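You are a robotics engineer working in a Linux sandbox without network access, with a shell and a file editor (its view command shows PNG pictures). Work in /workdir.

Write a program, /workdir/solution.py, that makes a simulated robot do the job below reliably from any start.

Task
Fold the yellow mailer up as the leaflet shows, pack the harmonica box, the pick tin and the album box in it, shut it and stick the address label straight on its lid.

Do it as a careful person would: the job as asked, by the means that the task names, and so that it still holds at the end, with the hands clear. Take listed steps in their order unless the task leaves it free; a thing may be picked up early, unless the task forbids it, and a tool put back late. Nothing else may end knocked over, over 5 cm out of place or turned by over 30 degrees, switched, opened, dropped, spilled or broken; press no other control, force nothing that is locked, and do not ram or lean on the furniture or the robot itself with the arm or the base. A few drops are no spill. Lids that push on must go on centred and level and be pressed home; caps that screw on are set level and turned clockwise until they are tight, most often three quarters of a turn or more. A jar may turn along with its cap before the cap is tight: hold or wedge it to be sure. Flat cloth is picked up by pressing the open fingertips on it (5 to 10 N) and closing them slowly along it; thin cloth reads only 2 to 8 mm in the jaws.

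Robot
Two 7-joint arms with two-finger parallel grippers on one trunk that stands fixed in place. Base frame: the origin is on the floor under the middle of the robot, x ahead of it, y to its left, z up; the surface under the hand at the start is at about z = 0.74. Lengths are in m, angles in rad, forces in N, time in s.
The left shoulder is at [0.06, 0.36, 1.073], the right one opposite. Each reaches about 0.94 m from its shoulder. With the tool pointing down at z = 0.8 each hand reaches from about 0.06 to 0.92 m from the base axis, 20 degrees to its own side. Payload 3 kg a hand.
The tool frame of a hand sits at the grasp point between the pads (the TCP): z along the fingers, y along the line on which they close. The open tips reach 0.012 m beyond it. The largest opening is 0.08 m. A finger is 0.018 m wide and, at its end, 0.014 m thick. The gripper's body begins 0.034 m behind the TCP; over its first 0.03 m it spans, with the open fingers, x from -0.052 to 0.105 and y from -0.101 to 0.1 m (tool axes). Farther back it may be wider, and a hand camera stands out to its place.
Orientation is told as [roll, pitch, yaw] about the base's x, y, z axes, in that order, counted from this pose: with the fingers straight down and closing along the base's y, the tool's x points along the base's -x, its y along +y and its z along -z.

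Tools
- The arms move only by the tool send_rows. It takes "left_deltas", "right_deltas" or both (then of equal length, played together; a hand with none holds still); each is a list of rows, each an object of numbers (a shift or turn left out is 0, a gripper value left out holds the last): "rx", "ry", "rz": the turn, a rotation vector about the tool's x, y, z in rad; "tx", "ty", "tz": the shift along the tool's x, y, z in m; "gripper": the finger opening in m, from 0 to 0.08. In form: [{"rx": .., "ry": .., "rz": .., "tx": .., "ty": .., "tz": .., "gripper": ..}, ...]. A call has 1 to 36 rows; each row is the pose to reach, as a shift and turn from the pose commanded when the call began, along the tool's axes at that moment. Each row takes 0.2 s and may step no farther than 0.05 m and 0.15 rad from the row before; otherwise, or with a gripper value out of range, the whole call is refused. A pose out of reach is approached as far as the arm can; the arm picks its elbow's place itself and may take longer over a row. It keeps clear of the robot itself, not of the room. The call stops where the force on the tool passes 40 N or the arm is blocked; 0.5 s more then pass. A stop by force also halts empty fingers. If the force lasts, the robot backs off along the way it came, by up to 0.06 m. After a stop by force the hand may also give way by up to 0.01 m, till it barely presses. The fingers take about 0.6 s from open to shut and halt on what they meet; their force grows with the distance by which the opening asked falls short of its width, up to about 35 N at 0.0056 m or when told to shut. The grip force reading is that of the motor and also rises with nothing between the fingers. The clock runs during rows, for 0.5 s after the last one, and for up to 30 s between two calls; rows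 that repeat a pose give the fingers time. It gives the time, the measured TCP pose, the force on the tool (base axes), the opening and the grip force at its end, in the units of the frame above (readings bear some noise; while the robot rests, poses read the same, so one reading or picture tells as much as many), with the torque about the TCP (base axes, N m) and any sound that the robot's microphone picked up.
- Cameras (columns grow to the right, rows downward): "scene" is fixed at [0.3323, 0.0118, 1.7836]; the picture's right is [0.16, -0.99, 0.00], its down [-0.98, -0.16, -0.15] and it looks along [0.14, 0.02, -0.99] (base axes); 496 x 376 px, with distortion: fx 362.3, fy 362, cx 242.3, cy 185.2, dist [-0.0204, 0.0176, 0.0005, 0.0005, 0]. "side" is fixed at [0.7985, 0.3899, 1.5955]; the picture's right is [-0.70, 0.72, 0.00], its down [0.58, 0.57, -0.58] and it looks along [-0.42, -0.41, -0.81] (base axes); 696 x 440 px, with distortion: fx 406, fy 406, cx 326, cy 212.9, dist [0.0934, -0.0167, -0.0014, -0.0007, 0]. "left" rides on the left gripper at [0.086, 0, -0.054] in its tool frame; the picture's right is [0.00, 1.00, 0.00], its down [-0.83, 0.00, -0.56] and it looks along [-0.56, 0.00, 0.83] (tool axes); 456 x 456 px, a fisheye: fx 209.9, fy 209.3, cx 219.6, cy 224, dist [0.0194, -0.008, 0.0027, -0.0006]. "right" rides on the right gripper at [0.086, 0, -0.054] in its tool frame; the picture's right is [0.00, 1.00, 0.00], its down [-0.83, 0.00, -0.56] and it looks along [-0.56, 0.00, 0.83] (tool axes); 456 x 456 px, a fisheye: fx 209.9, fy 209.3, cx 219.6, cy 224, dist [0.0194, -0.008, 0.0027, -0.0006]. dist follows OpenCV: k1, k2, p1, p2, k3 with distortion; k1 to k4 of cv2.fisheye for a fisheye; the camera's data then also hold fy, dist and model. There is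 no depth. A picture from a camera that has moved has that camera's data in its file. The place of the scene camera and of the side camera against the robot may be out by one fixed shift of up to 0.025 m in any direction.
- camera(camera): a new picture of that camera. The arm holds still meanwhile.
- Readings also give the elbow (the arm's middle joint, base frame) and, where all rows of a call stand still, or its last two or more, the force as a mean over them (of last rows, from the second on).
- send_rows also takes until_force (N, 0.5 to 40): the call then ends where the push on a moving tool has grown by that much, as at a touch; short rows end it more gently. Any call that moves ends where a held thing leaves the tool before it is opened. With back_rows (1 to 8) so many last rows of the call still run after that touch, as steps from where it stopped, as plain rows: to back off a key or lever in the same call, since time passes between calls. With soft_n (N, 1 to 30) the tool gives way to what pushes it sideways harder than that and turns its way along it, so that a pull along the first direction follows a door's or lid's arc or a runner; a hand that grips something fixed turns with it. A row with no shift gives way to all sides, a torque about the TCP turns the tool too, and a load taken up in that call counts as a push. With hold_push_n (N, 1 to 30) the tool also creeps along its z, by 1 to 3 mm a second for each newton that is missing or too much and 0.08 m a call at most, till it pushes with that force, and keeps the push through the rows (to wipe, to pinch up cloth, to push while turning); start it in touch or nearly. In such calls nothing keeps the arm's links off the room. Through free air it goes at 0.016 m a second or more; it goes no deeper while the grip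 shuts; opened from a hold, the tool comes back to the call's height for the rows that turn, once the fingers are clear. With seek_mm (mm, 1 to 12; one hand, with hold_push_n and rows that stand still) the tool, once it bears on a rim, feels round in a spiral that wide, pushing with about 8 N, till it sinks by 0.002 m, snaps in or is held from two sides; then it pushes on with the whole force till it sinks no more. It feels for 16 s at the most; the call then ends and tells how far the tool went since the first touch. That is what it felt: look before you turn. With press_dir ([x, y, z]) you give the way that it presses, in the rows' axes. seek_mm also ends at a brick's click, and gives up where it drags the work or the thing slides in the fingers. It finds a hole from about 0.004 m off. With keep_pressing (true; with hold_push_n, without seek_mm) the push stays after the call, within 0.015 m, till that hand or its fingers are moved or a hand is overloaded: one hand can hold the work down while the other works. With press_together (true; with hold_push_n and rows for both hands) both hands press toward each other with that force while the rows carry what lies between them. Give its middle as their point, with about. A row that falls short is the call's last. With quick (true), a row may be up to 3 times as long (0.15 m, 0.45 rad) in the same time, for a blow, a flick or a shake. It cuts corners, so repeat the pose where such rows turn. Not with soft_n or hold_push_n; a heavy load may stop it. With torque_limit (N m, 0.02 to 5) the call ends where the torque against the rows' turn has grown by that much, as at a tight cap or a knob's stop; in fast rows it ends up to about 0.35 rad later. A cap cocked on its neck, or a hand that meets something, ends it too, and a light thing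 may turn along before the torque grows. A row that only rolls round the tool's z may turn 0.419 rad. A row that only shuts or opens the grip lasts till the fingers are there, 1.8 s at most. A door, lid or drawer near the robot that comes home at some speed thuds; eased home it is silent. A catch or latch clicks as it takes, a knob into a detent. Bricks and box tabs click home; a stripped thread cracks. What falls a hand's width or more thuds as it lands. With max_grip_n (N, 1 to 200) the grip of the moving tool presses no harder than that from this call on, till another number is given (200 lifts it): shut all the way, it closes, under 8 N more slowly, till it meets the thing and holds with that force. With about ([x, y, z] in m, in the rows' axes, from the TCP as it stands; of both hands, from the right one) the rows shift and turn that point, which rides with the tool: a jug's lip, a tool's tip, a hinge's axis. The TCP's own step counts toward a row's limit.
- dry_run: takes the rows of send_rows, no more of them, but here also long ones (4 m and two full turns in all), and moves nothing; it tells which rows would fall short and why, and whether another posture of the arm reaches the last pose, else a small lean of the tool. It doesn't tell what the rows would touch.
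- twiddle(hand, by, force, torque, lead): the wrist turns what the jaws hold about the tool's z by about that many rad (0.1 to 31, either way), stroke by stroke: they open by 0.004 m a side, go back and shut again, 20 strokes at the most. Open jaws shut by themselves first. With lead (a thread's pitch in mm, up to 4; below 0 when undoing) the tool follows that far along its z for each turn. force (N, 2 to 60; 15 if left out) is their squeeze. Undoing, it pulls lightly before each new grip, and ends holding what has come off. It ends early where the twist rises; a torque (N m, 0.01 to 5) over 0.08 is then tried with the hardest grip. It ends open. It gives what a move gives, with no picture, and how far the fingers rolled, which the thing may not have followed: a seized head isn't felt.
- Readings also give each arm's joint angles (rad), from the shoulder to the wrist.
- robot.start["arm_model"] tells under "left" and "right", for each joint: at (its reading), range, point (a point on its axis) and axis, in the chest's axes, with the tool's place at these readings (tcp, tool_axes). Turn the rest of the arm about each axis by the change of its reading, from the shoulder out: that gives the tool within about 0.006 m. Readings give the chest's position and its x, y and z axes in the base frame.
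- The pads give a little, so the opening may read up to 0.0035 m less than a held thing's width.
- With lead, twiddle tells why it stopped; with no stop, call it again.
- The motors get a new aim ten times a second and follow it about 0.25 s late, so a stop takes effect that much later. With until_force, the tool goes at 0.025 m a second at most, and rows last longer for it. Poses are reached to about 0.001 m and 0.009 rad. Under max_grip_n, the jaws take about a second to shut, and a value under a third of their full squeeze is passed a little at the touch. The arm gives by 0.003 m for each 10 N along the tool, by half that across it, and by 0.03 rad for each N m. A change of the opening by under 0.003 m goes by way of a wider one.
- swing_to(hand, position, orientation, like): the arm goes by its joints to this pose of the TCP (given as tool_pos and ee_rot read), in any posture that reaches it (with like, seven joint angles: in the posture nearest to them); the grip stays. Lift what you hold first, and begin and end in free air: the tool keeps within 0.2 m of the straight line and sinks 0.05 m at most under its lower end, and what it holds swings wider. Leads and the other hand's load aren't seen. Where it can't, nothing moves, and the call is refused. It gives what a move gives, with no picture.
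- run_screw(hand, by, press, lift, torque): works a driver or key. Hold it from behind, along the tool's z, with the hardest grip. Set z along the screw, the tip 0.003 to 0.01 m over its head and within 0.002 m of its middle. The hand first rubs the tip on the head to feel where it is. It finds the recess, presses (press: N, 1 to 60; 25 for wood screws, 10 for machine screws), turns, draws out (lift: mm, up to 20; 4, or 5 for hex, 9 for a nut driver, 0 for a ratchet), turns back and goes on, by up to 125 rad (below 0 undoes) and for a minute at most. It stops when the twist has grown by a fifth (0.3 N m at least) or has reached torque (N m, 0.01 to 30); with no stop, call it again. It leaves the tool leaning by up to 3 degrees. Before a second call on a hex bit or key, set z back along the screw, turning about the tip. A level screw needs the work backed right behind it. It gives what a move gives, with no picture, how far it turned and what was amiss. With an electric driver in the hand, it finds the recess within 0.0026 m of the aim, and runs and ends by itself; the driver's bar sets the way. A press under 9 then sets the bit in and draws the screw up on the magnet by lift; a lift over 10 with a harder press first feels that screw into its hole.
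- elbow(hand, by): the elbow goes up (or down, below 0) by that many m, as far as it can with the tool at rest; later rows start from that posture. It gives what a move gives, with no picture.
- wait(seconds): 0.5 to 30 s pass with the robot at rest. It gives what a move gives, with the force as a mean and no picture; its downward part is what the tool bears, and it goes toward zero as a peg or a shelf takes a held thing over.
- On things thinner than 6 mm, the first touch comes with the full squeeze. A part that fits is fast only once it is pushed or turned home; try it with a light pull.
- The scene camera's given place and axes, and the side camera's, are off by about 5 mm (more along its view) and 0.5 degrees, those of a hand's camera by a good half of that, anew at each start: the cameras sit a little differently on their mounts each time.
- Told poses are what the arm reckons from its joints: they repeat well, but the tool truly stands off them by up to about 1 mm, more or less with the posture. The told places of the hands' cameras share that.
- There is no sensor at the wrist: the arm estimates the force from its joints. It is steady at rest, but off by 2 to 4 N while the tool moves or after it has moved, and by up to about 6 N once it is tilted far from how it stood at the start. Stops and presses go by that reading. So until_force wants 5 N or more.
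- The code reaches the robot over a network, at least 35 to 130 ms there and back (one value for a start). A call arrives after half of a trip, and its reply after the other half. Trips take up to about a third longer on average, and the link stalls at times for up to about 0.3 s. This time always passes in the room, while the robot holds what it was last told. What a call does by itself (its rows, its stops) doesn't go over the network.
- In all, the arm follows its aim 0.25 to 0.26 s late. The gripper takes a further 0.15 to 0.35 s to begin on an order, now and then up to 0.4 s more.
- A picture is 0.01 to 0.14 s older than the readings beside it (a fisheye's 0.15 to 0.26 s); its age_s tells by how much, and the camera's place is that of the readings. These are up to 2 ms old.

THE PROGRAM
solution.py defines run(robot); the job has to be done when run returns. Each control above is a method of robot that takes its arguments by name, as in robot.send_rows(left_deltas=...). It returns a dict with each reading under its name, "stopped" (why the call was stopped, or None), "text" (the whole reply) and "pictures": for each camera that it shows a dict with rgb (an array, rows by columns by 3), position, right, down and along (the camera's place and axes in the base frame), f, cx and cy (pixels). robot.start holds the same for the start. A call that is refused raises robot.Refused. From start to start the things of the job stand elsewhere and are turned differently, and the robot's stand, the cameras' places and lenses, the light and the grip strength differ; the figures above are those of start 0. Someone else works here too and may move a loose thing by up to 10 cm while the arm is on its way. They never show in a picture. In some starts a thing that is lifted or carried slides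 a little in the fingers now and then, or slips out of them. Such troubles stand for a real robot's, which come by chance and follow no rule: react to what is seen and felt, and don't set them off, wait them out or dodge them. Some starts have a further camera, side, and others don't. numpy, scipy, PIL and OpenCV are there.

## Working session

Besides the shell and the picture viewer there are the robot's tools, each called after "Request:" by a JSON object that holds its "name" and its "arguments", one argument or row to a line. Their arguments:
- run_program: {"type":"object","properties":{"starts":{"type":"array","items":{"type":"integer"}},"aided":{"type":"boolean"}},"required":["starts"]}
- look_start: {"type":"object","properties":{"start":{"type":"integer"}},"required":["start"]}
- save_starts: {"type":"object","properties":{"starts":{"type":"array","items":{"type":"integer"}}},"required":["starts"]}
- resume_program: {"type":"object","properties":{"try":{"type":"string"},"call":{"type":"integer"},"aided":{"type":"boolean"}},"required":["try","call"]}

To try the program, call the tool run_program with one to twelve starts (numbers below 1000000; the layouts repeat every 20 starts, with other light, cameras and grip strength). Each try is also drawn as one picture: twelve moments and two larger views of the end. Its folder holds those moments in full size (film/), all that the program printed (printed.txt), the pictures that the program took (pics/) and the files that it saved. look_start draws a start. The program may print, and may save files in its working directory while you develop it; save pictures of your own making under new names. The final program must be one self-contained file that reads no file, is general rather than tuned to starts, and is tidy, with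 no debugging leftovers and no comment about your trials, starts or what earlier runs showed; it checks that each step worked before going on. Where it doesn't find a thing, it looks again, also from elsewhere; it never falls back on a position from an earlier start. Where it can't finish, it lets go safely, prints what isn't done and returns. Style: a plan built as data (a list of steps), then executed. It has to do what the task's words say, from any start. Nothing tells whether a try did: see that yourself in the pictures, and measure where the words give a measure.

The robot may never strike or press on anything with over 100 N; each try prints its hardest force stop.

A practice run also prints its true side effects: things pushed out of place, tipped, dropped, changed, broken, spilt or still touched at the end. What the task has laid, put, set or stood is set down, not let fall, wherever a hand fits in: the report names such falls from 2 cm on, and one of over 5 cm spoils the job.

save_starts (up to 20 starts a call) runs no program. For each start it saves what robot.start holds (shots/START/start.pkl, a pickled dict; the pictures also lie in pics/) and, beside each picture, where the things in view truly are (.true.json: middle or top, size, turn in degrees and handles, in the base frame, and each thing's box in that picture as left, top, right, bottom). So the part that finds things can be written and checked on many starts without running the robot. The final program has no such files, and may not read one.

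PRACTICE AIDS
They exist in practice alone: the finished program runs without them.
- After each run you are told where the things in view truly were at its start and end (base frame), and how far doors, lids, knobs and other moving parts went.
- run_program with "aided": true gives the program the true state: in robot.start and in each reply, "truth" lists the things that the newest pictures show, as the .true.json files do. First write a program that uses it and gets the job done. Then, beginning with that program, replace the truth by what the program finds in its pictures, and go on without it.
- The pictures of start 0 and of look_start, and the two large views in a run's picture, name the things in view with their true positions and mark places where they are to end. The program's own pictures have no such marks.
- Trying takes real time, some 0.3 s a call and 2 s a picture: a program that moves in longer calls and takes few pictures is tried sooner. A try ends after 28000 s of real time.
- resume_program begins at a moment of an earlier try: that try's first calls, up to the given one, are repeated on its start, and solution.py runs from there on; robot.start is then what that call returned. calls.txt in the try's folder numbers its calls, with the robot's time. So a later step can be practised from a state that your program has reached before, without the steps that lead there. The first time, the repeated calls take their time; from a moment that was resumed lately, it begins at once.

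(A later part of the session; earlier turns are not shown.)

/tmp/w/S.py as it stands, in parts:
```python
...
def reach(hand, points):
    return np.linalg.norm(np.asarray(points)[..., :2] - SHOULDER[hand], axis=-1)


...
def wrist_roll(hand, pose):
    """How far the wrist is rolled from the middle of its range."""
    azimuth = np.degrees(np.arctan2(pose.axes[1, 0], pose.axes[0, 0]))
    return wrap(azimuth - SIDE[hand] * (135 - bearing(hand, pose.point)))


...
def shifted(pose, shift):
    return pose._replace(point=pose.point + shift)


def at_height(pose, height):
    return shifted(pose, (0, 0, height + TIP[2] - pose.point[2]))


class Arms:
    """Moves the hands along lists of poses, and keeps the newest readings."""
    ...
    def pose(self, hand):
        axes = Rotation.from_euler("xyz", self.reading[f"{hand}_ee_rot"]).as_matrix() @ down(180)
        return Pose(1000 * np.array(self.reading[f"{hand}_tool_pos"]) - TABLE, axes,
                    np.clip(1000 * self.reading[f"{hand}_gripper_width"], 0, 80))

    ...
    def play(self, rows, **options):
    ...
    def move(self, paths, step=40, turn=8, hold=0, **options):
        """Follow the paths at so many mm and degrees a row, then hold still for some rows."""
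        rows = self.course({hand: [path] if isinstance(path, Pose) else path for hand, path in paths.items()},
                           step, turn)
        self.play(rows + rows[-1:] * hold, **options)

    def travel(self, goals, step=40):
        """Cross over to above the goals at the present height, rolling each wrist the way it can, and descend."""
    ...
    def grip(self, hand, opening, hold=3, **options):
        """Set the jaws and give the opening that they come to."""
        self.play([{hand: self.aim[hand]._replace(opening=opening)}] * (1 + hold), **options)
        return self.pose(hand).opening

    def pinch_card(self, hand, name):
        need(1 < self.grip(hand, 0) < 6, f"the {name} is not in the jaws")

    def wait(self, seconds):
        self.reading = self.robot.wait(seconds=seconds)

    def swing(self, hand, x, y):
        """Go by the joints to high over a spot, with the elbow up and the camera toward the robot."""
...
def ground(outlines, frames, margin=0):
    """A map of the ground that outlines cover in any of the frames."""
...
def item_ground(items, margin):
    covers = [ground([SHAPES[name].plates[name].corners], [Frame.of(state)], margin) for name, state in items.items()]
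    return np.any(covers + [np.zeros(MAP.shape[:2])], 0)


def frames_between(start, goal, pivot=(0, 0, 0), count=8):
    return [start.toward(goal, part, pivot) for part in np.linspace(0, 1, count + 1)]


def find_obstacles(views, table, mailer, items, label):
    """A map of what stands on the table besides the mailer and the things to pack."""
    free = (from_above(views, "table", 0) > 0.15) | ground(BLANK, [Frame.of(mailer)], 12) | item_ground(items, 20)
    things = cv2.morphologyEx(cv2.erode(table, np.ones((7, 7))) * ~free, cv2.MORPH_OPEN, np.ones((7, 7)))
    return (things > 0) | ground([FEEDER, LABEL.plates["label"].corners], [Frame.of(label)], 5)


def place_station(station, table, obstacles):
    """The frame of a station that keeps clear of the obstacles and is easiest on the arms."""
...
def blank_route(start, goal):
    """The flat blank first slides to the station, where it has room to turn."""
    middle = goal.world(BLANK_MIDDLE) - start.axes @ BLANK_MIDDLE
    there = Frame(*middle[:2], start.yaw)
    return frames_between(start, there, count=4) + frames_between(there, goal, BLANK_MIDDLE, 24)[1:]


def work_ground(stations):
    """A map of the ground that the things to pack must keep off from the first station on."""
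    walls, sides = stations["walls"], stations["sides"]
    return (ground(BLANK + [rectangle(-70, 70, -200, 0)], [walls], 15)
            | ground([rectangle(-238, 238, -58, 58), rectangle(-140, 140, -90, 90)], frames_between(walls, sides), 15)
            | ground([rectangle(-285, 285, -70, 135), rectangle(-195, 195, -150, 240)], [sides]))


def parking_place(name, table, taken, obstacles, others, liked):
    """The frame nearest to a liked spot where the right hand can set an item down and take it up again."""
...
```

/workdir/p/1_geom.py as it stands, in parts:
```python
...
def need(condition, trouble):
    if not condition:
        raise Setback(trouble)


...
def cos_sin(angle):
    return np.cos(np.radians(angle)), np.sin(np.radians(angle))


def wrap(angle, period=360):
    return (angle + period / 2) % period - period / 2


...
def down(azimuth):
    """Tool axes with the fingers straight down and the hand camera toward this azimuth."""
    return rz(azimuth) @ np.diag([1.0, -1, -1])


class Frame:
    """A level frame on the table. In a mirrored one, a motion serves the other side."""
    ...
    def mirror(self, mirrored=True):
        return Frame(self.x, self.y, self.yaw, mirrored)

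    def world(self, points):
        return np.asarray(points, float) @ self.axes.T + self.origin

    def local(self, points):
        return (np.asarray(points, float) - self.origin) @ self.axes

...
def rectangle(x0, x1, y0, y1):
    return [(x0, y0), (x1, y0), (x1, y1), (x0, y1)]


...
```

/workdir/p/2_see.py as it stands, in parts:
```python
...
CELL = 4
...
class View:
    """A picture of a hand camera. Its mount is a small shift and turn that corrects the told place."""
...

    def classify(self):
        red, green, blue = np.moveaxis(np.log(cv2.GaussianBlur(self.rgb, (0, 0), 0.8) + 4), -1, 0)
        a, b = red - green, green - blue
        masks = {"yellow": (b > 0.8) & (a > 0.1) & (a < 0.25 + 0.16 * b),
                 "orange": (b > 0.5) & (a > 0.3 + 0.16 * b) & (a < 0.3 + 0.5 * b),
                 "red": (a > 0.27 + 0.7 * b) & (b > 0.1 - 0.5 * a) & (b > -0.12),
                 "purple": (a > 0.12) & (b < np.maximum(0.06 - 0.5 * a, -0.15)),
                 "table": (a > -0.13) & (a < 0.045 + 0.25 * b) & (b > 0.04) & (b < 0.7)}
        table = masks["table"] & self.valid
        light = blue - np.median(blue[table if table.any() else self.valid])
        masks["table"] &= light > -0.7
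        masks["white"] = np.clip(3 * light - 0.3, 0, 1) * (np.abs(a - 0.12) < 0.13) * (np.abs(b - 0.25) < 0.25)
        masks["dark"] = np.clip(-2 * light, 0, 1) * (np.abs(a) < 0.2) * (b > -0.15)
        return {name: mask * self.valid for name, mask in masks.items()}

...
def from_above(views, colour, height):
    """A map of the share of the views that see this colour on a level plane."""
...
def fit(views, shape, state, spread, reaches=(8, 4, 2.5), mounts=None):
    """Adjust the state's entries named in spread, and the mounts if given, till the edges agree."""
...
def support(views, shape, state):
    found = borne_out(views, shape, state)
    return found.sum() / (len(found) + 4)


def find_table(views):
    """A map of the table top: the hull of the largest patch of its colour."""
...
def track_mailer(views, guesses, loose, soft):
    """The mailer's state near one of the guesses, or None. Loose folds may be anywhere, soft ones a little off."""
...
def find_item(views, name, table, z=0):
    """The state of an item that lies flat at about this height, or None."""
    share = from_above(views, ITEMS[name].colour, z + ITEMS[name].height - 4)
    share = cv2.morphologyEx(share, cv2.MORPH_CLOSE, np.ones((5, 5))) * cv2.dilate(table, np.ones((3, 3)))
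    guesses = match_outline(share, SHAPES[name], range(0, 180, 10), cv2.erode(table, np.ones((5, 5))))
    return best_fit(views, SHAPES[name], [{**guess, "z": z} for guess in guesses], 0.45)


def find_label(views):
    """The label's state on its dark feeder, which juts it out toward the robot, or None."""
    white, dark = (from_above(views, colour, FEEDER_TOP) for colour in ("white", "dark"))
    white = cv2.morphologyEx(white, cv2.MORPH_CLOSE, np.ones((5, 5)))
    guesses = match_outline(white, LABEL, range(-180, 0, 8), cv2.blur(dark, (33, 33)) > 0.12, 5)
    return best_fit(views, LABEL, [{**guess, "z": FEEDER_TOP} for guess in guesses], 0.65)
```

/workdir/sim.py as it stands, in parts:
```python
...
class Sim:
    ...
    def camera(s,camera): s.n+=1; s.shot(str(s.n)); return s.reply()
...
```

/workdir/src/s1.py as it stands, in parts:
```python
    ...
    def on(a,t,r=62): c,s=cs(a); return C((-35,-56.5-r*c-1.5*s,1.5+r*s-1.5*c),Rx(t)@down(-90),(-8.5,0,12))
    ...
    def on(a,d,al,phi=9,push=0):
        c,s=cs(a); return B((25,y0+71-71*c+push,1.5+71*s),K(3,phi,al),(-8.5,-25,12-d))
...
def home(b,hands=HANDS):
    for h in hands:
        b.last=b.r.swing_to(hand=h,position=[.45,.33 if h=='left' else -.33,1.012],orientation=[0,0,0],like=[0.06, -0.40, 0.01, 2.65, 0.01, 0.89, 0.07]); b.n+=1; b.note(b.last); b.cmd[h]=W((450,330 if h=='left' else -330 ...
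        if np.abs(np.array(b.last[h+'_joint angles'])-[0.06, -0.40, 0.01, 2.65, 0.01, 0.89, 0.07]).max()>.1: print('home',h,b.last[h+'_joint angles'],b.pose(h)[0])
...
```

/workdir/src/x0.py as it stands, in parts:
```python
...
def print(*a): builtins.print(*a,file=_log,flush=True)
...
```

View /workdir/v/m.png

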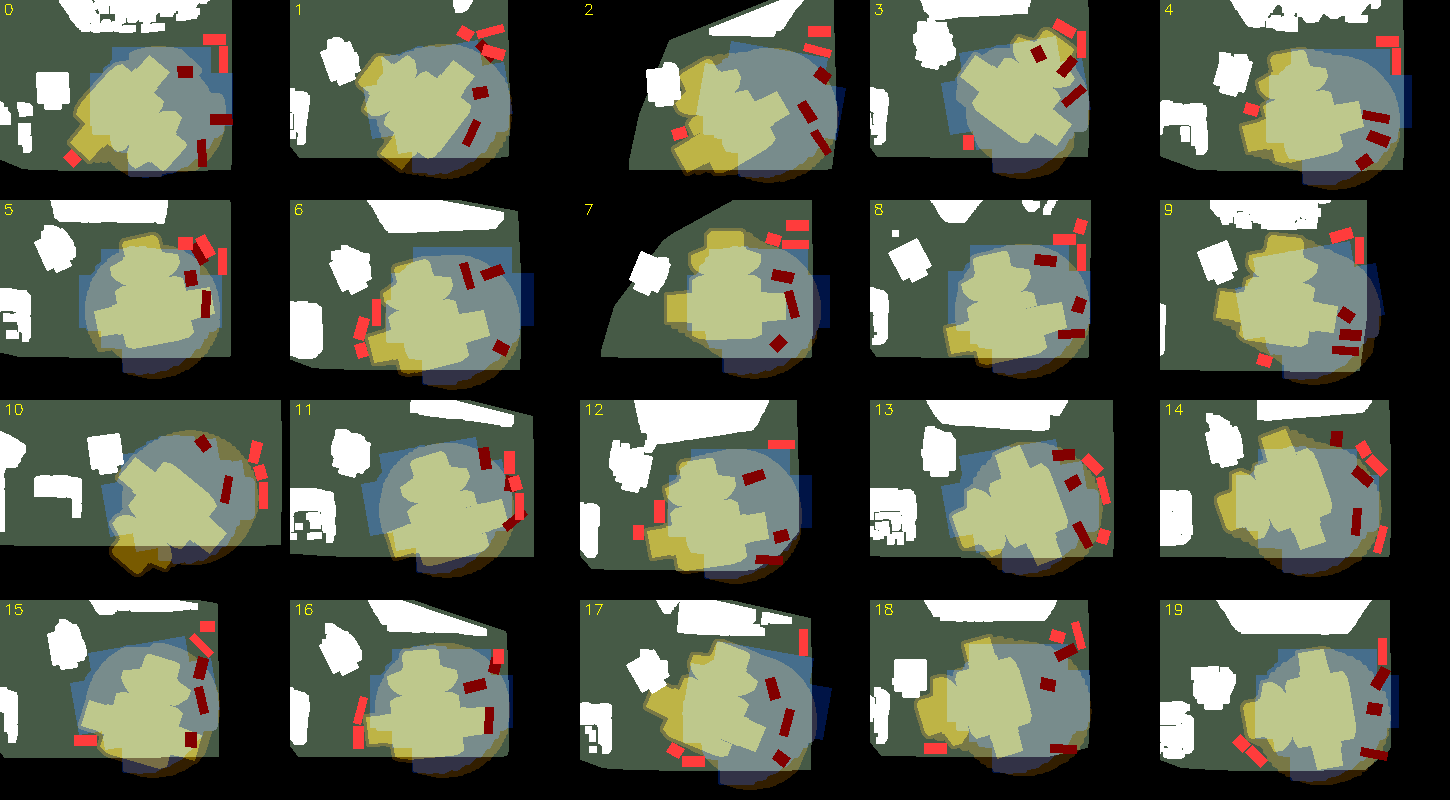

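```bash
cd /workdir && cp /tmp/w/v7.py src/ && python3 - <<'E'
s=open('p/2_see.py').read()
s=s.replace('''        a, b = red - green, green - blue
''','''        a, b = red - green, green - blue
        plain = self.valid & (np.abs(a) < 0.14) & (np.abs(b - 0.25) < 0.25)
        plain = plain if plain.any() else self.valid
        a -= np.clip(np.median(a[plain]), -0.07, 0.07)
        b -= np.clip(np.median(b[plain]) - 0.2, -0.1, 0.1)
        light = blue - np.median(blue[plain])
''')
a=s.index('''                 "table": (a'''); b=s.index("        return {name: mask * self.valid")
s=s[:a]+'''                 "table": (a > -0.13) & (a < 0.02 + 0.3 * b) & (np.abs(b - 0.37) < 0.33) & (np.abs(light + 0.1) < 0.7),
                 "white": np.clip(3 * light - 0.3, 0, 1) * (np.abs(a - 0.12) < 0.13) * (np.abs(b - 0.25) < 0.25),
                 "dark": np.clip(-2 * light, 0, 1) * (np.abs(a) < 0.2) * (b > -0.15)}
'''+s[b:]
s=s.replace('''    def classify(self):
''','''    def classify(self):
        """Masks of the colours, told apart by hue after the cast seen on the table is taken out."""
''')
open('p/2_see.py','w').write(s)
E
cat > p/5_job.py <<'E'

# ---------------------------------------------------------------- what the robot knows

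class Job:
    """The arms, and where the pictures last showed each thing."""

    def __init__(self, robot):
        self.arms = Arms(robot)
        self.mounts = {hand: np.zeros(6) for hand in HANDS}
        self.mailer = self.label = self.table = self.obstacles = self.carried_to = None
        self.views, self.items, self.stations, self.soft = [], {}, {}, set()

    @property
    def box(self):
        return Frame.of(self.mailer)

    def fold(self, name):
        return self.mailer.get(name, 0)

    def view(self, hand):
        picture = self.arms.robot.camera(camera=hand)["pictures"][hand]
        return View(hand, picture, self.arms.pose(hand), self.mounts[hand])

    def rise(self):
        aims = {hand: at_height(aim, HIGH) for hand, aim in self.arms.aim.items() if aim.point[2] < HIGH}
        if aims:
            self.arms.move(aims)

    def stand_aside(self, hand):
        self.arms.swing(hand, 400, 470 * SIDE[hand])

    def watch(self, x, y):
        """Look down on a spot with both hands."""
        self.rise()
        spots = {hand: (np.clip(x - 50, 400, 600), y + 180 * SIDE[hand]) for hand in HANDS}
        for hand in sorted(HANDS, key=lambda h: np.linalg.norm(self.arms.aim[h].point[:2] - spots[OTHER[h]])):
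            self.arms.swing(hand, *spots[hand])
        self.arms.play([{hand: self.arms.aim[hand]._replace(opening=0) for hand in HANDS}] * 2)
        self.views = [self.view(hand) for hand in HANDS]
        return self.views

    def search(self, spot, find):
        """Look at a spot, and from around it if need be, till find(views) gives something."""
        views = []
        for shift in ((0, 0), (110, -120), (110, 120), (-60, 0)):
            views += self.watch(*(spot[:2] + np.array(shift)))
            found = find(views)
            if found:
                self.views = views
                return found
        return None

    def look(self, hoped):
        """Find the mailer again, where hoped gives the folds that have been worked on."""
        before = self.mailer
        place = self.carried_to or self.box
        guesses = [{**before, **hoped, "x": place.x, "y": place.y, "yaw": place.yaw}, before]
        found = self.search(place.world((0, 30, 0)), lambda views: track_mailer(views, guesses, hoped, self.soft))
        need(found, "the mailer is not to be seen")
        self.mailer, self.carried_to = found, None
        self.soft.update(hoped)

    def find_items(self, names):
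        """Find these things anew, in the last pictures or in more."""
        for name in names:
            find = partial(find_item, name=name, table=self.table)
            found = find(self.views) or self.search(Frame.of(self.items.get(name, self.mailer)).origin * (1, 0.5, 0), find)
            need(found, f"the {name} is not to be seen")
            self.items[name] = found


def survey(job):
    """Find everything, true up the hand cameras on the blank's outline, and lay out the stations."""
    arms = job.arms
    blank = job.search(np.array([500, 0]), find_blank)
    need(blank, "the mailer is not to be seen")
    views, middle = list(job.views), Frame.of(blank).world(BLANK_MIDDLE)
    job.stand_aside(RIGHT)
    for hand in HANDS:
        for x, y, azimuth in ((0, 70, 90), (70, 20, 0)):
            arms.move({hand: WORLD(middle + (x, y * SIDE[hand], 210), down(azimuth * SIDE[hand]))}, hold=2)
            views.append(job.view(hand))
        job.rise()
        job.stand_aside(hand)
    job.mailer = fit(views, MAILER, blank, {"x": 20, "y": 20, "yaw": 10}, (8, 4, 2.5, 2.5), job.mounts)
    need(all(support([view], MAILER, job.mailer) > 0.6 for view in views[-4:]), "the pictures of the blank disagree")
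    job.views, job.table = views, find_table(views)
    job.find_items(ITEMS)
    job.label = find_label(views) or job.search(np.array([550, 150]), find_label)
    need(job.label, "the label is not to be seen")
    job.obstacles = find_obstacles(views, job.table, job.mailer, job.items, job.label)
    job.stations = {name: place_station(station, job.table, job.obstacles) for name, station in STATIONS.items()}


def surveyed(job):
    return bool(job.stations)


def at_station(job, name):
    goal = job.stations[name]
    return np.linalg.norm(job.box.origin - goal.origin) < 15 and abs(wrap(job.box.yaw - goal.yaw)) < 6

E
cat > p/6_fold.py <<'E'

# ---------------------------------------------------------------- folding
# A crease springs back by about a third, so each is folded well beyond square and held there.

SET_TIME = 5
FRONT_HINGE, BACK_HINGE = np.array([0, -56.5, 1.5]), np.array([0, 56.5, 1.5])
SIDE_FINGER = (0, 47, 12)


def slide_blank(job):
    """Slide and turn the flat blank with a shut fingertip in each of two opposite notches."""
    arms, route = job.arms, blank_route(job.box, job.stations["walls"])

    def stretch(notch):
        """As much of the route as keeps the left hand's notch on the left."""
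        leftward = [(frame.axes @ (notch[0] * 0.9, notch[1] * 0.44, 0))[1] > 0.35 for frame in route]
        return route[:(leftward + [False]).index(False)]

    def finger(frame, hand, gap=1.0, height=0.4):
        half = np.abs(frame.axes[:2, :2]) @ (8.5, 13.5)
        return frame((*(SIDE[hand] * np.array(notch) * ((137, 58) + half + gap)), height), down(180 - frame.yaw))

    notch = max(((1, 1), (1, -1), (-1, 1), (-1, -1)), key=lambda corner: len(stretch(corner)))
    frames = stretch(notch)
    arms.travel({hand: finger(frames[0], hand, 9, 12) for hand in HANDS})
    arms.move({hand: [finger(frames[0], hand, 9), finger(frames[0], hand)] for hand in HANDS}, 3)
    job.carried_to = frames[-1]
    arms.move({hand: [finger(frame, hand) for frame in frames] for hand in HANDS}, 11)
    arms.move({hand: [finger(frames[-1], hand, 7), finger(frames[-1], hand, 7, 20)] for hand in HANDS}, 8)


def raise_front_wall(job):
    """Hold the base down, pick the wall's edge up by friction, get a finger under it and fold it over."""
    arms, box = job.arms, job.box

    def holder(height):
        return box((0, 48, height), rx(-22) @ down(90), (8, 0, 12), 70)

    def picker(y, z, roll=0):
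        return box((-25, y, z), rz(-5) @ ry(roll) @ down(-90), (-8.5, 25, 12), 40)

    def lifter(y, z, depth=0, tilt=0, roll=9):
        return box((25, y, z), rz(3) @ rx(tilt) @ ry(roll) @ down(-90), (-8.5, -25, 12 - depth))

    def under(angle, depth, tilt, roll, push):
        c, s = cos_sin(angle)
        return lifter(edge + 71 * (1 - c) + push, 1.5 + 71 * s, depth, tilt, roll)

    arms.travel({RIGHT: holder(30), LEFT: picker(-134, 27)})
    arms.move({RIGHT: holder(8), LEFT: picker(-134, 5)}, 8)
    arms.move({RIGHT: holder(-3), LEFT: picker(-134, -1.5)}, 1.5)
    level = arms.lag(LEFT)[2] - 1.2
    arms.move({LEFT: [picker(-134, level), picker(-124, level)]}, 1.5)
    edge = -124 + (arms.lag(LEFT) @ box.axes)[1]
    arms.move({LEFT: [picker(edge + 3, level), picker(edge + 4, level + 9.5, 9)]}, 2)
    arms.move({LEFT: lifter(edge + 4, level + 1.6)}, 2, 2.9)
    arms.move({LEFT: [under(10, 9, 8, 9, 3), under(16, 11, 18, 9, 2), under(25, 14, 25, 9, 0)]}, 3)
    arms.move({LEFT: [under(40, 18, 25, 5, -1), under(60, 20, 25, 0, -1)]
               + [on_front(box, angle) for angle in (80, 100, 115, 131)]}, 6)
    arms.wait(SET_TIME)
    arms.move({LEFT: [on_front(box, angle) for angle in (110, 85, 60)] + [box((0, -150, 150), down(-90))]}, 15)


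def on_front(box, angle, tilt=27, height=56, x=0):
    """Fingertips on the outside of the front wall."""
    return box(FRONT_HINGE + rx(-angle) @ (x, -height, -1.5), rx(tilt) @ down(-90), (-8.5, 0, 12))


def break_back_crease(job):
    """Hold the back wall flat and swing the base up by the front wall, so that this crease gives and no other."""
    arms, box = job.arms, job.box

    def pinch(base=0, lean=14):
        return box(BACK_HINGE + rx(-base) @ (0, -113, 0) + rx(lean) @ (25, 0, 55), rx(lean) @ down(0), TCP)

    def holder(y, z):
        return box((0, y, z), rx(-50) @ down(-90), (-8, 0, 12), 70)

    arms.travel({LEFT: box((25, -85, 150), rx(14) @ down(0), TCP, 60), RIGHT: holder(190, 150)})
    arms.move({LEFT: pinch(), RIGHT: holder(88, 10)}, 25)
    arms.pinch_card(LEFT, "front wall")
    arms.move({RIGHT: holder(88, -3)}, 2)
    arms.move({LEFT: [pinch(angle) for angle in np.linspace(0, 72, 8)]}, 8)
    arms.wait(4)
    arms.move({LEFT: [pinch(angle) for angle in (60, 48, 35)]}, 10)
    arms.move({RIGHT: [holder(88, 30), holder(130, 130), holder(200, 220)]}, 15)
    arms.move({LEFT: [pinch(24), pinch(12), pinch(), pinch(0, 0), pinch(0, -15), pinch(0, -33)]}, 10)
    arms.wait(4)
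    arms.move({LEFT: [pinch(0, -15), pinch(0, 0), pinch()]}, 10)
    arms.grip(LEFT, 60)


def hold_side_chain(arms, box, hand, other_goal):
    """Press the near side wall flat on the table, while the other hand gets ready."""
    def holder(height):
        return box((172, 0, height), ry(22) @ down(0), (8, 0, 12), 76)
    arms.travel({hand: holder(35), OTHER[hand]: other_goal})
    arms.move({hand: holder(10)}, 9)
    arms.move({hand: holder(-3)}, 2)


def raise_back_wall(job):
    """Get under the lid's end, lift it upright and fold the back wall over."""
    arms, box = job.arms, job.box

    def behind(angle, height, tilt):
        corner = 8.5 * np.clip((180 - tilt - angle) / 10, -1, 1)
        return box(BACK_HINGE + rx(angle) @ (45, height, -1.5), rx(-tilt) @ down(-90), (corner, 0, 12))

    hold_side_chain(arms, box, LEFT, behind(35, 310, 60))
    arms.move({RIGHT: [behind(15, 290, 70), behind(13, 240, 72)]}, 25)
    arms.move({RIGHT: [behind(25, 205, 75), behind(42, 172, 78), behind(60, 170, 78), behind(78, 170, 78),
                       behind(84, 64, 75), behind(100, 65, 57)]}, 15)
    arms.move({RIGHT: [behind(*spot, 45) for spot in np.linspace((112, 67), (146, 53), 4)]}, 6)
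    arms.wait(SET_TIME + 1)
    arms.move({RIGHT: [behind(120, 60, 50), behind(100, 60, 60), behind(82, 66, 75), behind(76, 190, 78),
                       behind(62, 290, 40)]}, 15)


def square_front_wall(job):
    """Fold the front wall nearly flat on the base, so that it comes to rest upright."""
    arms, box = job.arms, job.box
    push = partial(on_front, box, height=62, x=-35)
    ready = box((-35, -150, 130), down(-90))
    hold_side_chain(arms, box, RIGHT, ready)
    arms.move({LEFT: push(45, height=72)}, 25)
    arms.move({LEFT: [push(angle, height=58) for angle in (60, 80, 100, 120)] + [push(135, 20)]}, 8)
    arms.move({LEFT: [push(145, 15), push(160, 15)]}, 1.2)
    arms.wait(SET_TIME + 1)
    arms.move({LEFT: [push(angle, 20) for angle in (140, 120, 100, 80, 65)] + [ready]}, 8)


def front_corner(box, lift=0, lean=0):
    """A pinch on the left end of the front wall."""
    return box(FRONT_HINGE + rx(lean) @ (-66, 0, 56.5) + (0, 0, lift), rx(lean) @ ry(-22) @ down(180), TCP)


def front_middle(box, lift=0, y=0):
    """A pinch on the front wall that keeps the hand between the lid's wings."""
    return box(FRONT_HINGE + (-30, y, 56 + lift), down(180), TCP)


def take_front_corner(arms, box, hand):
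    arms.travel({hand: front_corner(box, 60)._replace(opening=60)})
    arms.move({hand: front_corner(box)}, 20)
    arms.pinch_card(hand, "front wall")


def take_front_middle(arms, box):
    arms.travel({LEFT: front_middle(box, 60, -80)._replace(opening=44)})
    arms.move({LEFT: [front_middle(box, 40), front_middle(box)]}, 20)
    arms.pinch_card(LEFT, "front wall")


def leave_front_middle(arms, box):
    arms.grip(LEFT, 30)
    arms.move({LEFT: [front_middle(box, 37), front_middle(box, 60, -100)]}, 20)


def carry_mailer(job, goal, pinch):
    job.carried_to = goal
    job.arms.move({LEFT: [pinch(frame, 3) for frame in frames_between(job.box, goal)]}, 20)


def turn_to_sides(job):
    """Carry the mailer by its front wall till the front faces the robot."""
    arms, goal = job.arms, job.stations["sides"]
    job.stand_aside(RIGHT)
    take_front_corner(arms, job.box, LEFT)
    carry_mailer(job, goal, partial(front_corner, lean=8))
    arms.move({LEFT: front_corner(goal, lean=-1.5)}, 3, hold=3)
    arms.grip(LEFT, 50)


def fold_ears(job, hand):
    """Fold in both ears on this hand's side while the other hand holds the front wall."""
    arms, box, holder = job.arms, job.box.mirror(hand == LEFT), OTHER[hand]

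    def on_front_ear(angle, z=53):
        return box(rz(angle) @ (40, -11, z) + (85, -56.5, 0), down(-90), SIDE_FINGER, 80)

    def from_side(x, near, far, z=16):
        return box((x, (near + far) / 2, z), ry(55) @ down(180), opening=far - near)

    take_front_corner(arms, box, holder)
    arms.travel({hand: on_front_ear(-50, 100)})
    arms.move({hand: on_front_ear(-50)}, 20)
    arms.move({hand: [on_front_ear(angle) for angle in np.linspace(-25, 158, 9)]}, 8)
    arms.wait(SET_TIME)
    arms.move({hand: [on_front_ear(133), on_front_ear(108), on_front_ear(83), on_front_ear(83, 100)]}, 10)
    arms.move({hand: [box((210, 0, 150), ry(20) @ down(225)), from_side(195, -2, 72, 80), from_side(155, -2, 72, 20)]})
    arms.move({hand: [from_side(x, -2, far) for x, far in ((133, 72), (133, 58), (131, 44), (122, 28), (109, 22), (87, 22))]}, 5)
    arms.move({hand: [from_side(85, 22, 22)] * 3 + [from_side(64, 23, 23), from_side(64, 35, 35)]}, 5)
    arms.wait(SET_TIME)
    arms.move({hand: [from_side(64, 23, 23), from_side(105, 23, 23), from_side(195, 23, 23, 80)]}, 10)
    arms.move({hand: box((250, 0, 200), ry(20) @ down(225)), holder: front_corner(box, lean=-1.5)})
    arms.grip(holder, 50)


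def on_flap(box, back, lid=0, flap=0, out=0, tip=0, pivot=0):
    """A pinch on the flap at these fold angles, with the mailer tipped about a line at x = pivot."""
    point = BACK_HINGE + rx(back) @ ((-52 - pivot, 71, 0) + rx(lid) @ ((0, 109.5, 0) + rx(flap) @ (0, 49.5 + out, 0)))
    return box(ry(-tip) @ point + (pivot, 0, 0), ry(-tip) @ rx(back + lid + flap - 90) @ ry(-10) @ down(180), TCP)


def take_flap(job, box, hand):
    angles = [job.fold(name) for name in ("back", "lid", "flap")]
    job.arms.travel({hand: on_flap(box, *angles, out=55)._replace(opening=76)})
    job.arms.move({hand: on_flap(box, *angles)}, 15)
    job.arms.pinch_card(hand, "flap")


def roll_side(job, hand):
    """Raise this hand's side wall, roll it over the ears and press its tabs home."""
    arms, box, holder = job.arms, job.box.mirror(hand == LEFT), OTHER[hand]
    pivot, full_tip = (-89.5, 27) if job.fold(f"{holder} outer") > 45 else (-236, 19)

    def tipped(part):
        return on_flap(box, 82, 1, 1, tip=part * full_tip, pivot=pivot)

    def outer_face(x, z, tilt, opening=0):
        return box((x, -12, z), ry(tilt) @ down(-90), (0, opening / 2 + 14, 12), opening)

    def under(part, angle, radius, tilt):
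        x, _, z = ry(-part * full_tip) @ (ry(-angle) @ (radius, 0, 0) + (88 - pivot, 0, 0))
        return outer_face(x + pivot, z, tilt)

    def astride(x, z, tilt, opening):
        return box((x, -12, z), ry(tilt) @ down(-90), (0, -opening / 2, 12), opening)

    def over(x, z, opening=None):
        return box((x, -12, z), down(-90), opening=opening)

    take_flap(job, box, holder)
    arms.travel({hand: outer_face(250, 190, 30)})
    arms.move({holder: [tipped(0), tipped(0.5), tipped(1)],
               hand: [outer_face(250, 180, 35), outer_face(260, 160, 50), under(1, -9, 185, 72)]}, 20)
    arms.move({hand: under(1, -9, 130, 72)}, 15)
    lowering = ((1, 0, 130, 72), (0.75, 12, 130, 68), (0.5, 26, 128, 60), (0.25, 42, 126, 50), (0, 58, 124, 40))
    arms.move({holder: [tipped(row[0]) for row in lowering], hand: [under(*row) for row in lowering]}, 8, 4.6)
    arms.move({hand: [under(0, 75, 120, 30), under(0, 92, 116, 20)]}, 10)
    # With the back wall leaning, its ear lifts the wall top so that the tabs pass over the base.
    arms.move({holder: on_flap(box, 78)}, 5)
    arms.move({hand: [outer_face(68, 112, 20), outer_face(52, 110, 20, 76)]}, 6)
    for stage in ((118, 58, 35, 74), (92, 58, 35, 45), (91, 50, 15, 36), (91, 39, 3, 30), (90, 39, 0, 14)):
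        arms.move({hand: astride(*stage)}, 3, 3.4)
    arms.move({hand: over(84.5, 37, 8)}, hold=15)
    arms.move({hand: over(74, 37, 34)}, 5, hold=2)
    arms.move({holder: on_flap(box, 89, 1.3, 1.3)}, 5)
    arms.move({hand: over(84, 33, 12)}, 3)
    need(arms.grip(hand, 0, hold=8, max_grip_n=7) < 14, "the side wall does not close")
    for height in (27, 24, 21, 19):
        arms.move({hand: over(84, height)}, 1, hold=5)
    arms.move({hand: over(84, 31, 22)}, hold=5, max_grip_n=200)
    arms.move({hand: over(84, 19)}, 1, hold=8)
    arms.move({hand: over(84, 33)}, 3)
    arms.grip(hand, 30)
    arms.move({holder: on_flap(box, 87)}, 5)
    arms.move({hand: [over(84, 95), box((215, -40, 170), down(-90))]}, 20)
    arms.grip(holder, 60)


def fold_wing(job, hand):
    """Fold in the lid's wing on this hand's side while the other hand holds the flap."""
    arms, box, holder = job.arms, job.box.mirror(hand == LEFT), OTHER[hand]
    axes = ry(25) @ down(-90)

    def on_wing(angle, radius=48):
        return box(rz(-angle) @ (radius, 11, 142) + (77, 61, 0), axes, SIDE_FINGER)

    clear = box((200, -10, 175), axes, SIDE_FINGER, 80)
    take_flap(job, box, holder)
    arms.travel({hand: clear})
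    arms.move({hand: [on_wing(-25, 100), on_wing(-20, 52)], holder: on_flap(box, 88)})
    arms.move({hand: [on_wing(*spot) for spot in np.linspace((0, 52), (166, 44), 8)]}, 7)
    arms.wait(SET_TIME)
    arms.move({hand: [on_wing(141), on_wing(116), on_wing(86), clear]}, 10)
    arms.grip(holder, 60)


def bend_lid_back(job):
    """Lay the lid back out of the hands' way, which also creases the flap."""
    arms, box, mirrored = job.arms, job.box, job.box.mirror()
    take_front_middle(arms, box)
    take_flap(job, mirrored, RIGHT)
    arms.move({RIGHT: [on_flap(mirrored, 88, 2 - angle, angle) for angle in np.linspace(10, 95, 8)]}, 6)
    arms.wait(SET_TIME)
    arms.move({RIGHT: [on_flap(mirrored, 88, 2 - angle, angle) for angle in (80, 66, 52)]}, 8)
    arms.grip(RIGHT, 50)
    leave_front_middle(arms, box)


def turn_to_lid(job):
    """Carry the packed mailer by its front wall till the front faces the left hand."""
    arms, goal = job.arms, job.stations["lid"]
    job.stand_aside(RIGHT)
    take_front_middle(arms, job.box)
    carry_mailer(job, goal, front_middle)
    arms.move({LEFT: front_middle(goal)})
    leave_front_middle(arms, goal)


LID_HINGE = BACK_HINGE + (0, 0, 71)


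def raise_lid(job):
    """Push the lid upright from behind while the front wall is held."""
    arms, box = job.arms, job.box.mirror()

    def behind(angle, height, tilt):
        return box(LID_HINGE + (0, 2, 0) + rx(angle) @ (0, 1.5, height), rx(-tilt) @ down(180), (0, -54, 12), 80)

    take_front_middle(arms, job.box)
    arms.travel({RIGHT: box((0, 260, 220), rx(-30) @ down(180))})
    arms.move({RIGHT: behind(-68, 122, 52)})
    arms.move({RIGHT: [behind(angle, 98, 62) for angle in (-55, -40, -25, -10, 3)]}, 6)
    arms.wait(4)
    arms.move({RIGHT: box((0, 190, 140), rx(-50) @ down(180))}, 8)
    leave_front_middle(arms, job.box)


def shut_lid(job):
    """Steer the flap in behind the front wall, with the other hand as a backstop, and press the lid down."""
    arms, box = job.arms, job.box.mirror()

    def backstop(angle, low=17):
        """One finger on the back wall, the other on the lid."""
        c, s = cos_sin(angle)
        along = np.sqrt(80 ** 2 - (low * s) ** 2) - low * c
        tilt = np.degrees(np.arctan2(along * c + low, along * s))
        return box(LID_HINGE + (0, 2, 1 - low), rx(-tilt) @ down(180), (0, 40, 12), 80)

    def on_lid(angle):
        return box(LID_HINGE + rx(angle) @ (0, 1.5, 86), rx(-2) @ down(180), (0, -47, 12), 80)

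    def steer(lid, flap, tilt, along=38, off=0):
        corner = 8.5 * np.clip((90 + tilt - lid - flap) / 10, -1, 1)
        point = LID_HINGE + rx(lid) @ ((0, 0, 109.5) + rx(flap) @ (0, 1.5 + off, along + 8.5 + corner))
        return box(point, rx(tilt) @ down(-90), (corner, 0, 12), 50)

    lid, flap = job.fold("lid"), job.fold("flap")
    arms.travel({RIGHT: box((0, 190, 140), rx(-50) @ down(180), opening=80), LEFT: steer(lid, flap, 0, 53, 22)})
    arms.move({RIGHT: box((0, 110, 70), rx(-58) @ down(180), (0, 40, 12))})
    arms.move({LEFT: [steer(lid, flap, 0), steer(10, 60, 0), steer(24, 72, 5), steer(34, 86, 15)]}, 6)
    arms.move({RIGHT: backstop(34)}, 6)
    arms.move({LEFT: [steer(40, 102, 25), steer(46, 116, 32)], RIGHT: [backstop(40), backstop(46)]}, 3)
    arms.move({LEFT: [steer(54, 116, 35), steer(60, 116, 35), steer(60, 114, 35, off=3)],
               RIGHT: [backstop(54), backstop(61), backstop(70)]}, 3)
    arms.move({LEFT: [steer(60, 114, 35, 36, 28), box((0, -200, 170), down(-90))]}, 10)
    arms.move({RIGHT: [backstop(78, 14), on_lid(90)]}, 2)
    arms.move({RIGHT: on_lid(93)}, 1)
    arms.wait(SET_TIME + 1)
    arms.move({RIGHT: box((0, 15, 110), down(180))}, 5)

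E
cat > p/7_pack.py <<'E'

# ---------------------------------------------------------------- the things to pack

LOW = 45


def grasp_pose(hand, frame, height, opening=None):
    """The jaws across an item that lies in this frame, whichever way round suits the wrist."""
    return min((frame((0, 0, height), down(azimuth), opening=opening) for azimuth in (0, 180)),
               key=lambda pose: abs(wrist_roll(hand, pose)))


def hand_for(frame, liked):
    """The liked hand if it reaches down to this spot, else the one that does better."""
    return min((liked, OTHER[liked]), key=lambda hand: max(abs(reach(hand, frame.origin) - 520), 256))


def holding(arms, hand, name):
    return abs(arms.pose(hand).opening - ITEMS[name].width + 1) < 4.5


def pick_up(job, name, hand, depth):
    """Look at an item from close above, grip it so deep and lift it over its like."""
    arms, item = job.arms, ITEMS[name]
    job.stand_aside(OTHER[hand])
    for _ in range(3):
        place = Frame.of(job.items[name])
        outward = max(0, 320 / reach(hand, place.origin) - 1) * (place.origin[:2] - SHOULDER[hand])
        arms.travel({hand: shifted(grasp_pose(hand, place, 85, 75), (*outward, 0))})
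        arms.wait(0.5)
        found = find_item([job.view(hand)], name, job.table)
        need(found, f"the {name} is not where it was")
        job.items[name] = found
        if np.linalg.norm(Frame.of(found).origin - place.origin) < 15 and abs(wrap(found["yaw"] - place.yaw, 180)) < 15:
            break
    azimuth = np.degrees(np.arctan2(*arms.aim[hand].axes[1::-1, 0]))
    place = Frame(found["x"], found["y"], azimuth + wrap(found["yaw"] - azimuth, 180))
    arms.move({hand: place((0, 0, item.height + 14), down(0), opening=item.width + 14)}, 20, hold=1)
    arms.move({hand: place((0, 0, item.height - depth), down(0))}, 5, until_force=12)
    arms.grip(hand, 0)
    need(holding(arms, hand, name), f"the {name} is not in the jaws")
    arms.move({hand: shifted(at_height(arms.aim[hand], LOW), (*(outward / 4), 0))}, 12)


def in_the_way(job):
    taken = work_ground(job.stations) | ground(BLANK, blank_route(job.box, job.stations["walls"]), 15)
    return taken, [name for name in reversed(ITEMS) if (item_ground({name: job.items[name]}, 0) & taken).sum() > 12]


def way_is_clear(job):
    job.find_items(ITEMS)
    return not in_the_way(job)[1]


def clear_the_way(job):
    """Put aside each item that lies where the mailer or the hands have to go."""
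    arms = job.arms
    taken, names = in_the_way(job)
    for name in names:
        item = ITEMS[name]
        others = {other: state for other, state in job.items.items() if other != name}
        spot = parking_place(name, job.table, taken, job.obstacles, others, job.stations["sides"].world((250, 0, 0))[:2])
        hops = [(RIGHT, spot, 0)]
        if hand_for(Frame.of(job.items[name]), RIGHT) == LEFT:
            hops.insert(0, (LEFT, job.box, 3))
        for hand, goal, floor in hops:
            on_blank = (item_ground({name: job.items[name]}, 0) & ground(BLANK, [job.box])).sum() * CELL ** 2
            lifted = 3 * min(1, 2 * on_blank / (item.length * item.width))
            pick_up(job, name, hand, item.height - 4 - lifted)
            arms.travel({hand: grasp_pose(hand, goal, LOW)}, 25)
            need(holding(arms, hand, name), f"the {name} slipped out")
            arms.move({hand: at_height(arms.aim[hand], floor + 5)}, 8)
            arms.grip(hand, item.width + 14)
            job.items[name] = {"x": goal.x, "y": goal.y, "yaw": goal.yaw}
            job.rise()


# Where each item goes: x, the hand camera's azimuth, the hand's tilt, the fingertips' height and the grip's depth.
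BERTHS = {"pick tin": (25, -90, 0, 29.5, 6), "album box": (-25, -90, 0, 29.5, 6), "harmonica box": (0, 0, 13, 40, 8)}


def pack(job, name):
    """Bring an item in from the side, low over the table, and set it as deep as the hand fits."""
    arms = job.arms
    job.find_items([name])
    place = Frame.of(job.items[name])
    side = np.sign(job.box.local(place.origin)[0])
    hand = hand_for(place, RIGHT if side > 0 else LEFT)
    x, azimuth, tilt, height, depth = BERTHS[name]
    axes = rx(tilt) @ down(azimuth if hand == RIGHT else 180 - azimuth)

    def above(x, z):
        return job.box((x, 1 - (z - height) * np.tan(np.radians(tilt)), z), axes)

    pick_up(job, name, hand, depth)
    arms.travel({hand: job.box((side * 215, -15, LOW), axes)}, 25)
    need(holding(arms, hand, name), f"the {name} slipped out")
    arms.move({hand: [above(side * 170, 105), above(x, 105)]}, 20)
    need(holding(arms, hand, name), f"the {name} slipped out")
    arms.move({hand: above(x, height)}, 8)
    arms.grip(hand, ITEMS[name].width + 6)
    arms.move({hand: above(x, 120)}, 20)


def packed(job, name):
    """Whether the pictures show the item inside the mailer and nowhere else."""
    inside = np.uint8(ground([rectangle(-70, 70, -45, 45)], [job.box]))
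    return (from_above(job.views, ITEMS[name].colour, 25) * inside).sum() > 8

E
cat > p/9_plan.py <<'E'

# ---------------------------------------------------------------- the plan

# A step is done when its folds rest between their least and most angles and its check holds.
Step = namedtuple("Step", "name act folds check", defaults=[{}, None])
Fold = namedtuple("Fold", "usual least most", defaults=[-180, 180])
TRIES = 4

PLAN = [
    Step("find the things", survey, check=surveyed),
    Step("make room", clear_the_way, check=way_is_clear),
    Step("slide the blank into place", slide_blank, check=partial(at_station, name="walls")),
    Step("raise the front wall", raise_front_wall, {"front": Fold(75, 55, 110)}),
    Step("break the back wall's crease", break_back_crease, {"back": Fold(28, 16, 110), "front": Fold(72)}),
    Step("raise the back wall", raise_back_wall,
         {"back": Fold(78, 68, 100), "left back ear": Fold(0), "right back ear": Fold(0)}),
    Step("square the front wall", square_front_wall,
         {"front": Fold(92, 85, 110), "left front ear": Fold(-26), "right front ear": Fold(-26)}),
    Step("turn the mailer to face the robot", turn_to_sides, check=partial(at_station, name="sides")),
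    *[Step(f"fold in the {side} ears", partial(fold_ears, hand=side),
           {f"{side} front ear": Fold(94, 72, 115), f"{side} back ear": Fold(90, 72, 115)}) for side in HANDS],
    *[Step(f"roll the {side} side wall", partial(roll_side, hand=side),
           {f"{side} outer": Fold(90, 84, 96), f"{side} top": Fold(90), f"{side} inner": Fold(90)}) for side in HANDS],
    *[Step(f"fold in the {side} wing", partial(fold_wing, hand=side), {f"{side} wing": Fold(97, 85, 125)})
      for side in HANDS],
    Step("crease the lid and its flap", bend_lid_back, {"lid": Fold(-48, -64, -35), "flap": Fold(52)}),
    *[Step(f"pack the {name}", partial(pack, name=name), check=partial(packed, name=name)) for name in ITEMS],
    Step("turn the mailer for shutting", turn_to_lid, check=partial(at_station, name="lid")),
    Step("raise the lid", raise_lid, {"lid": Fold(-6, -20, 20)}),
    Step("shut the lid", shut_lid, {"lid": Fold(92, 86, 100), "flap": Fold(88)}),
]


def is_done(job, step):
    return (all(fold.least <= job.fold(name) <= fold.most for name, fold in step.folds.items())
            and (step.check is None or step.check(job)))


def let_go(job):
    """Open the jaws a little and back the hands out along their fingers."""
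    arms = job.arms
    low = {hand: aim for hand, aim in arms.aim.items() if aim.point[2] < HIGH}
    for hand in low:
        arms.grip(hand, min(80, arms.pose(hand).opening + 24), max_grip_n=200)
        arms.move({hand: shifted(arms.aim[hand], -50 * arms.aim[hand].axes[:, 2])}, 10)


def carry_out(job, step):
    """Try a step till the pictures show it done."""
    for _ in range(TRIES):
        if is_done(job, step):
            return
        try:
            step.act(job)
        except (Setback, job.arms.robot.Refused) as trouble:
            print(f"{step.name}: {trouble}")
            let_go(job)
        if surveyed(job):
            job.look({name: fold.usual for name, fold in step.folds.items()})
    need(is_done(job, step), f"it did not work in {TRIES} tries")


def run(robot):
    job = Job(robot)
    for number, step in enumerate(PLAN):
        try:
            carry_out(job, step)
        except (Setback, robot.Refused) as trouble:
            print(f"Could not {step.name}: {trouble}")
            print("Not done: " + "; ".join(left.name for left in PLAN[number:]))
            return
    print("The mailer is folded, packed, shut and labelled.")
E
rm /tmp/w/seen.pkl; python3 /tmp/w/v7.py | cut -c1-90
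```

```text
0 [(460, -24, 180), (488, -88, -90), (472, -40, 180)] [0, 0, 0] 0 []
1 [(476, -4, 180), (484, -40, -80), (468, -40, 180)] [0, 0, 0] 0 []
2 [(460, -148, 180), (480, -200, -100), (472, -136, 180)] [0, 0, 0] 68 []
3 [(476, 0, 180), (500, -28, -80), (472, -40, 180)] [0, 0, 0] 0 []
4 [(432, -80, 180), (480, -164, -80), (460, -84, 180)] [0, 0, 0] 0 []
5 [(476, 0, 180), (500, -32, -80), (472, -40, 180)] [0, 0, 0] 0 []
6 [(432, -40, 180), (500, -132, -90), (468, -56, 180)] [0, 0, 0] 0 []
7 [(476, -80, 180), (480, -152, -90), (452, -72, 180)] [0, 0, 0] 0 []
8 [(476, 0, 180), (492, -36, -90), (472, -40, 180)] [0, 0, 0] 0 []
9 [(452, -4, 180), (480, -48, -80), (468, -40, 180)] [0, 0, 0] 0 []
10 [(524, -148, 180), (492, -152, -80), (444, -60, 180)] [55, 0, 0] 0 []
11 [(476, -8, 180), (496, -32, -80), (468, -40, 180)] [0, 0, 0] 0 []
12 [(456, -8, 180), (488, -84, -90), (472, -40, 180)] [0, 0, 0] 0 []
13 [(476, -44, 180), (488, -32, -80), (460, -44, 180)] [0, 0, 0] 0 []
14 [(476, 0, 180), (480, -32, -90), (472, -40, 180)] [0, 0, 0] 0 []
15 [(476, 0, 180), (500, -28, -80), (472, -40, 180)] [0, 0, 0] 0 []
16 [(480, 0, 180), (480, -48, -90), (472, -40, 180)] [0, 0, 0] 0 []
17 [(432, -68, 180), (480, -152, -80), (448, -80, 180)] [0, 0, 0] 154 []
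18 [(480, 0, 180), (500, -36, -90), (472, -40, 180)] [0, 0, 0] 3 []
19 [(456, -32, 180), (480, -100, -90), (468, -40, 180)] [0, 0, 0] 0 []
```

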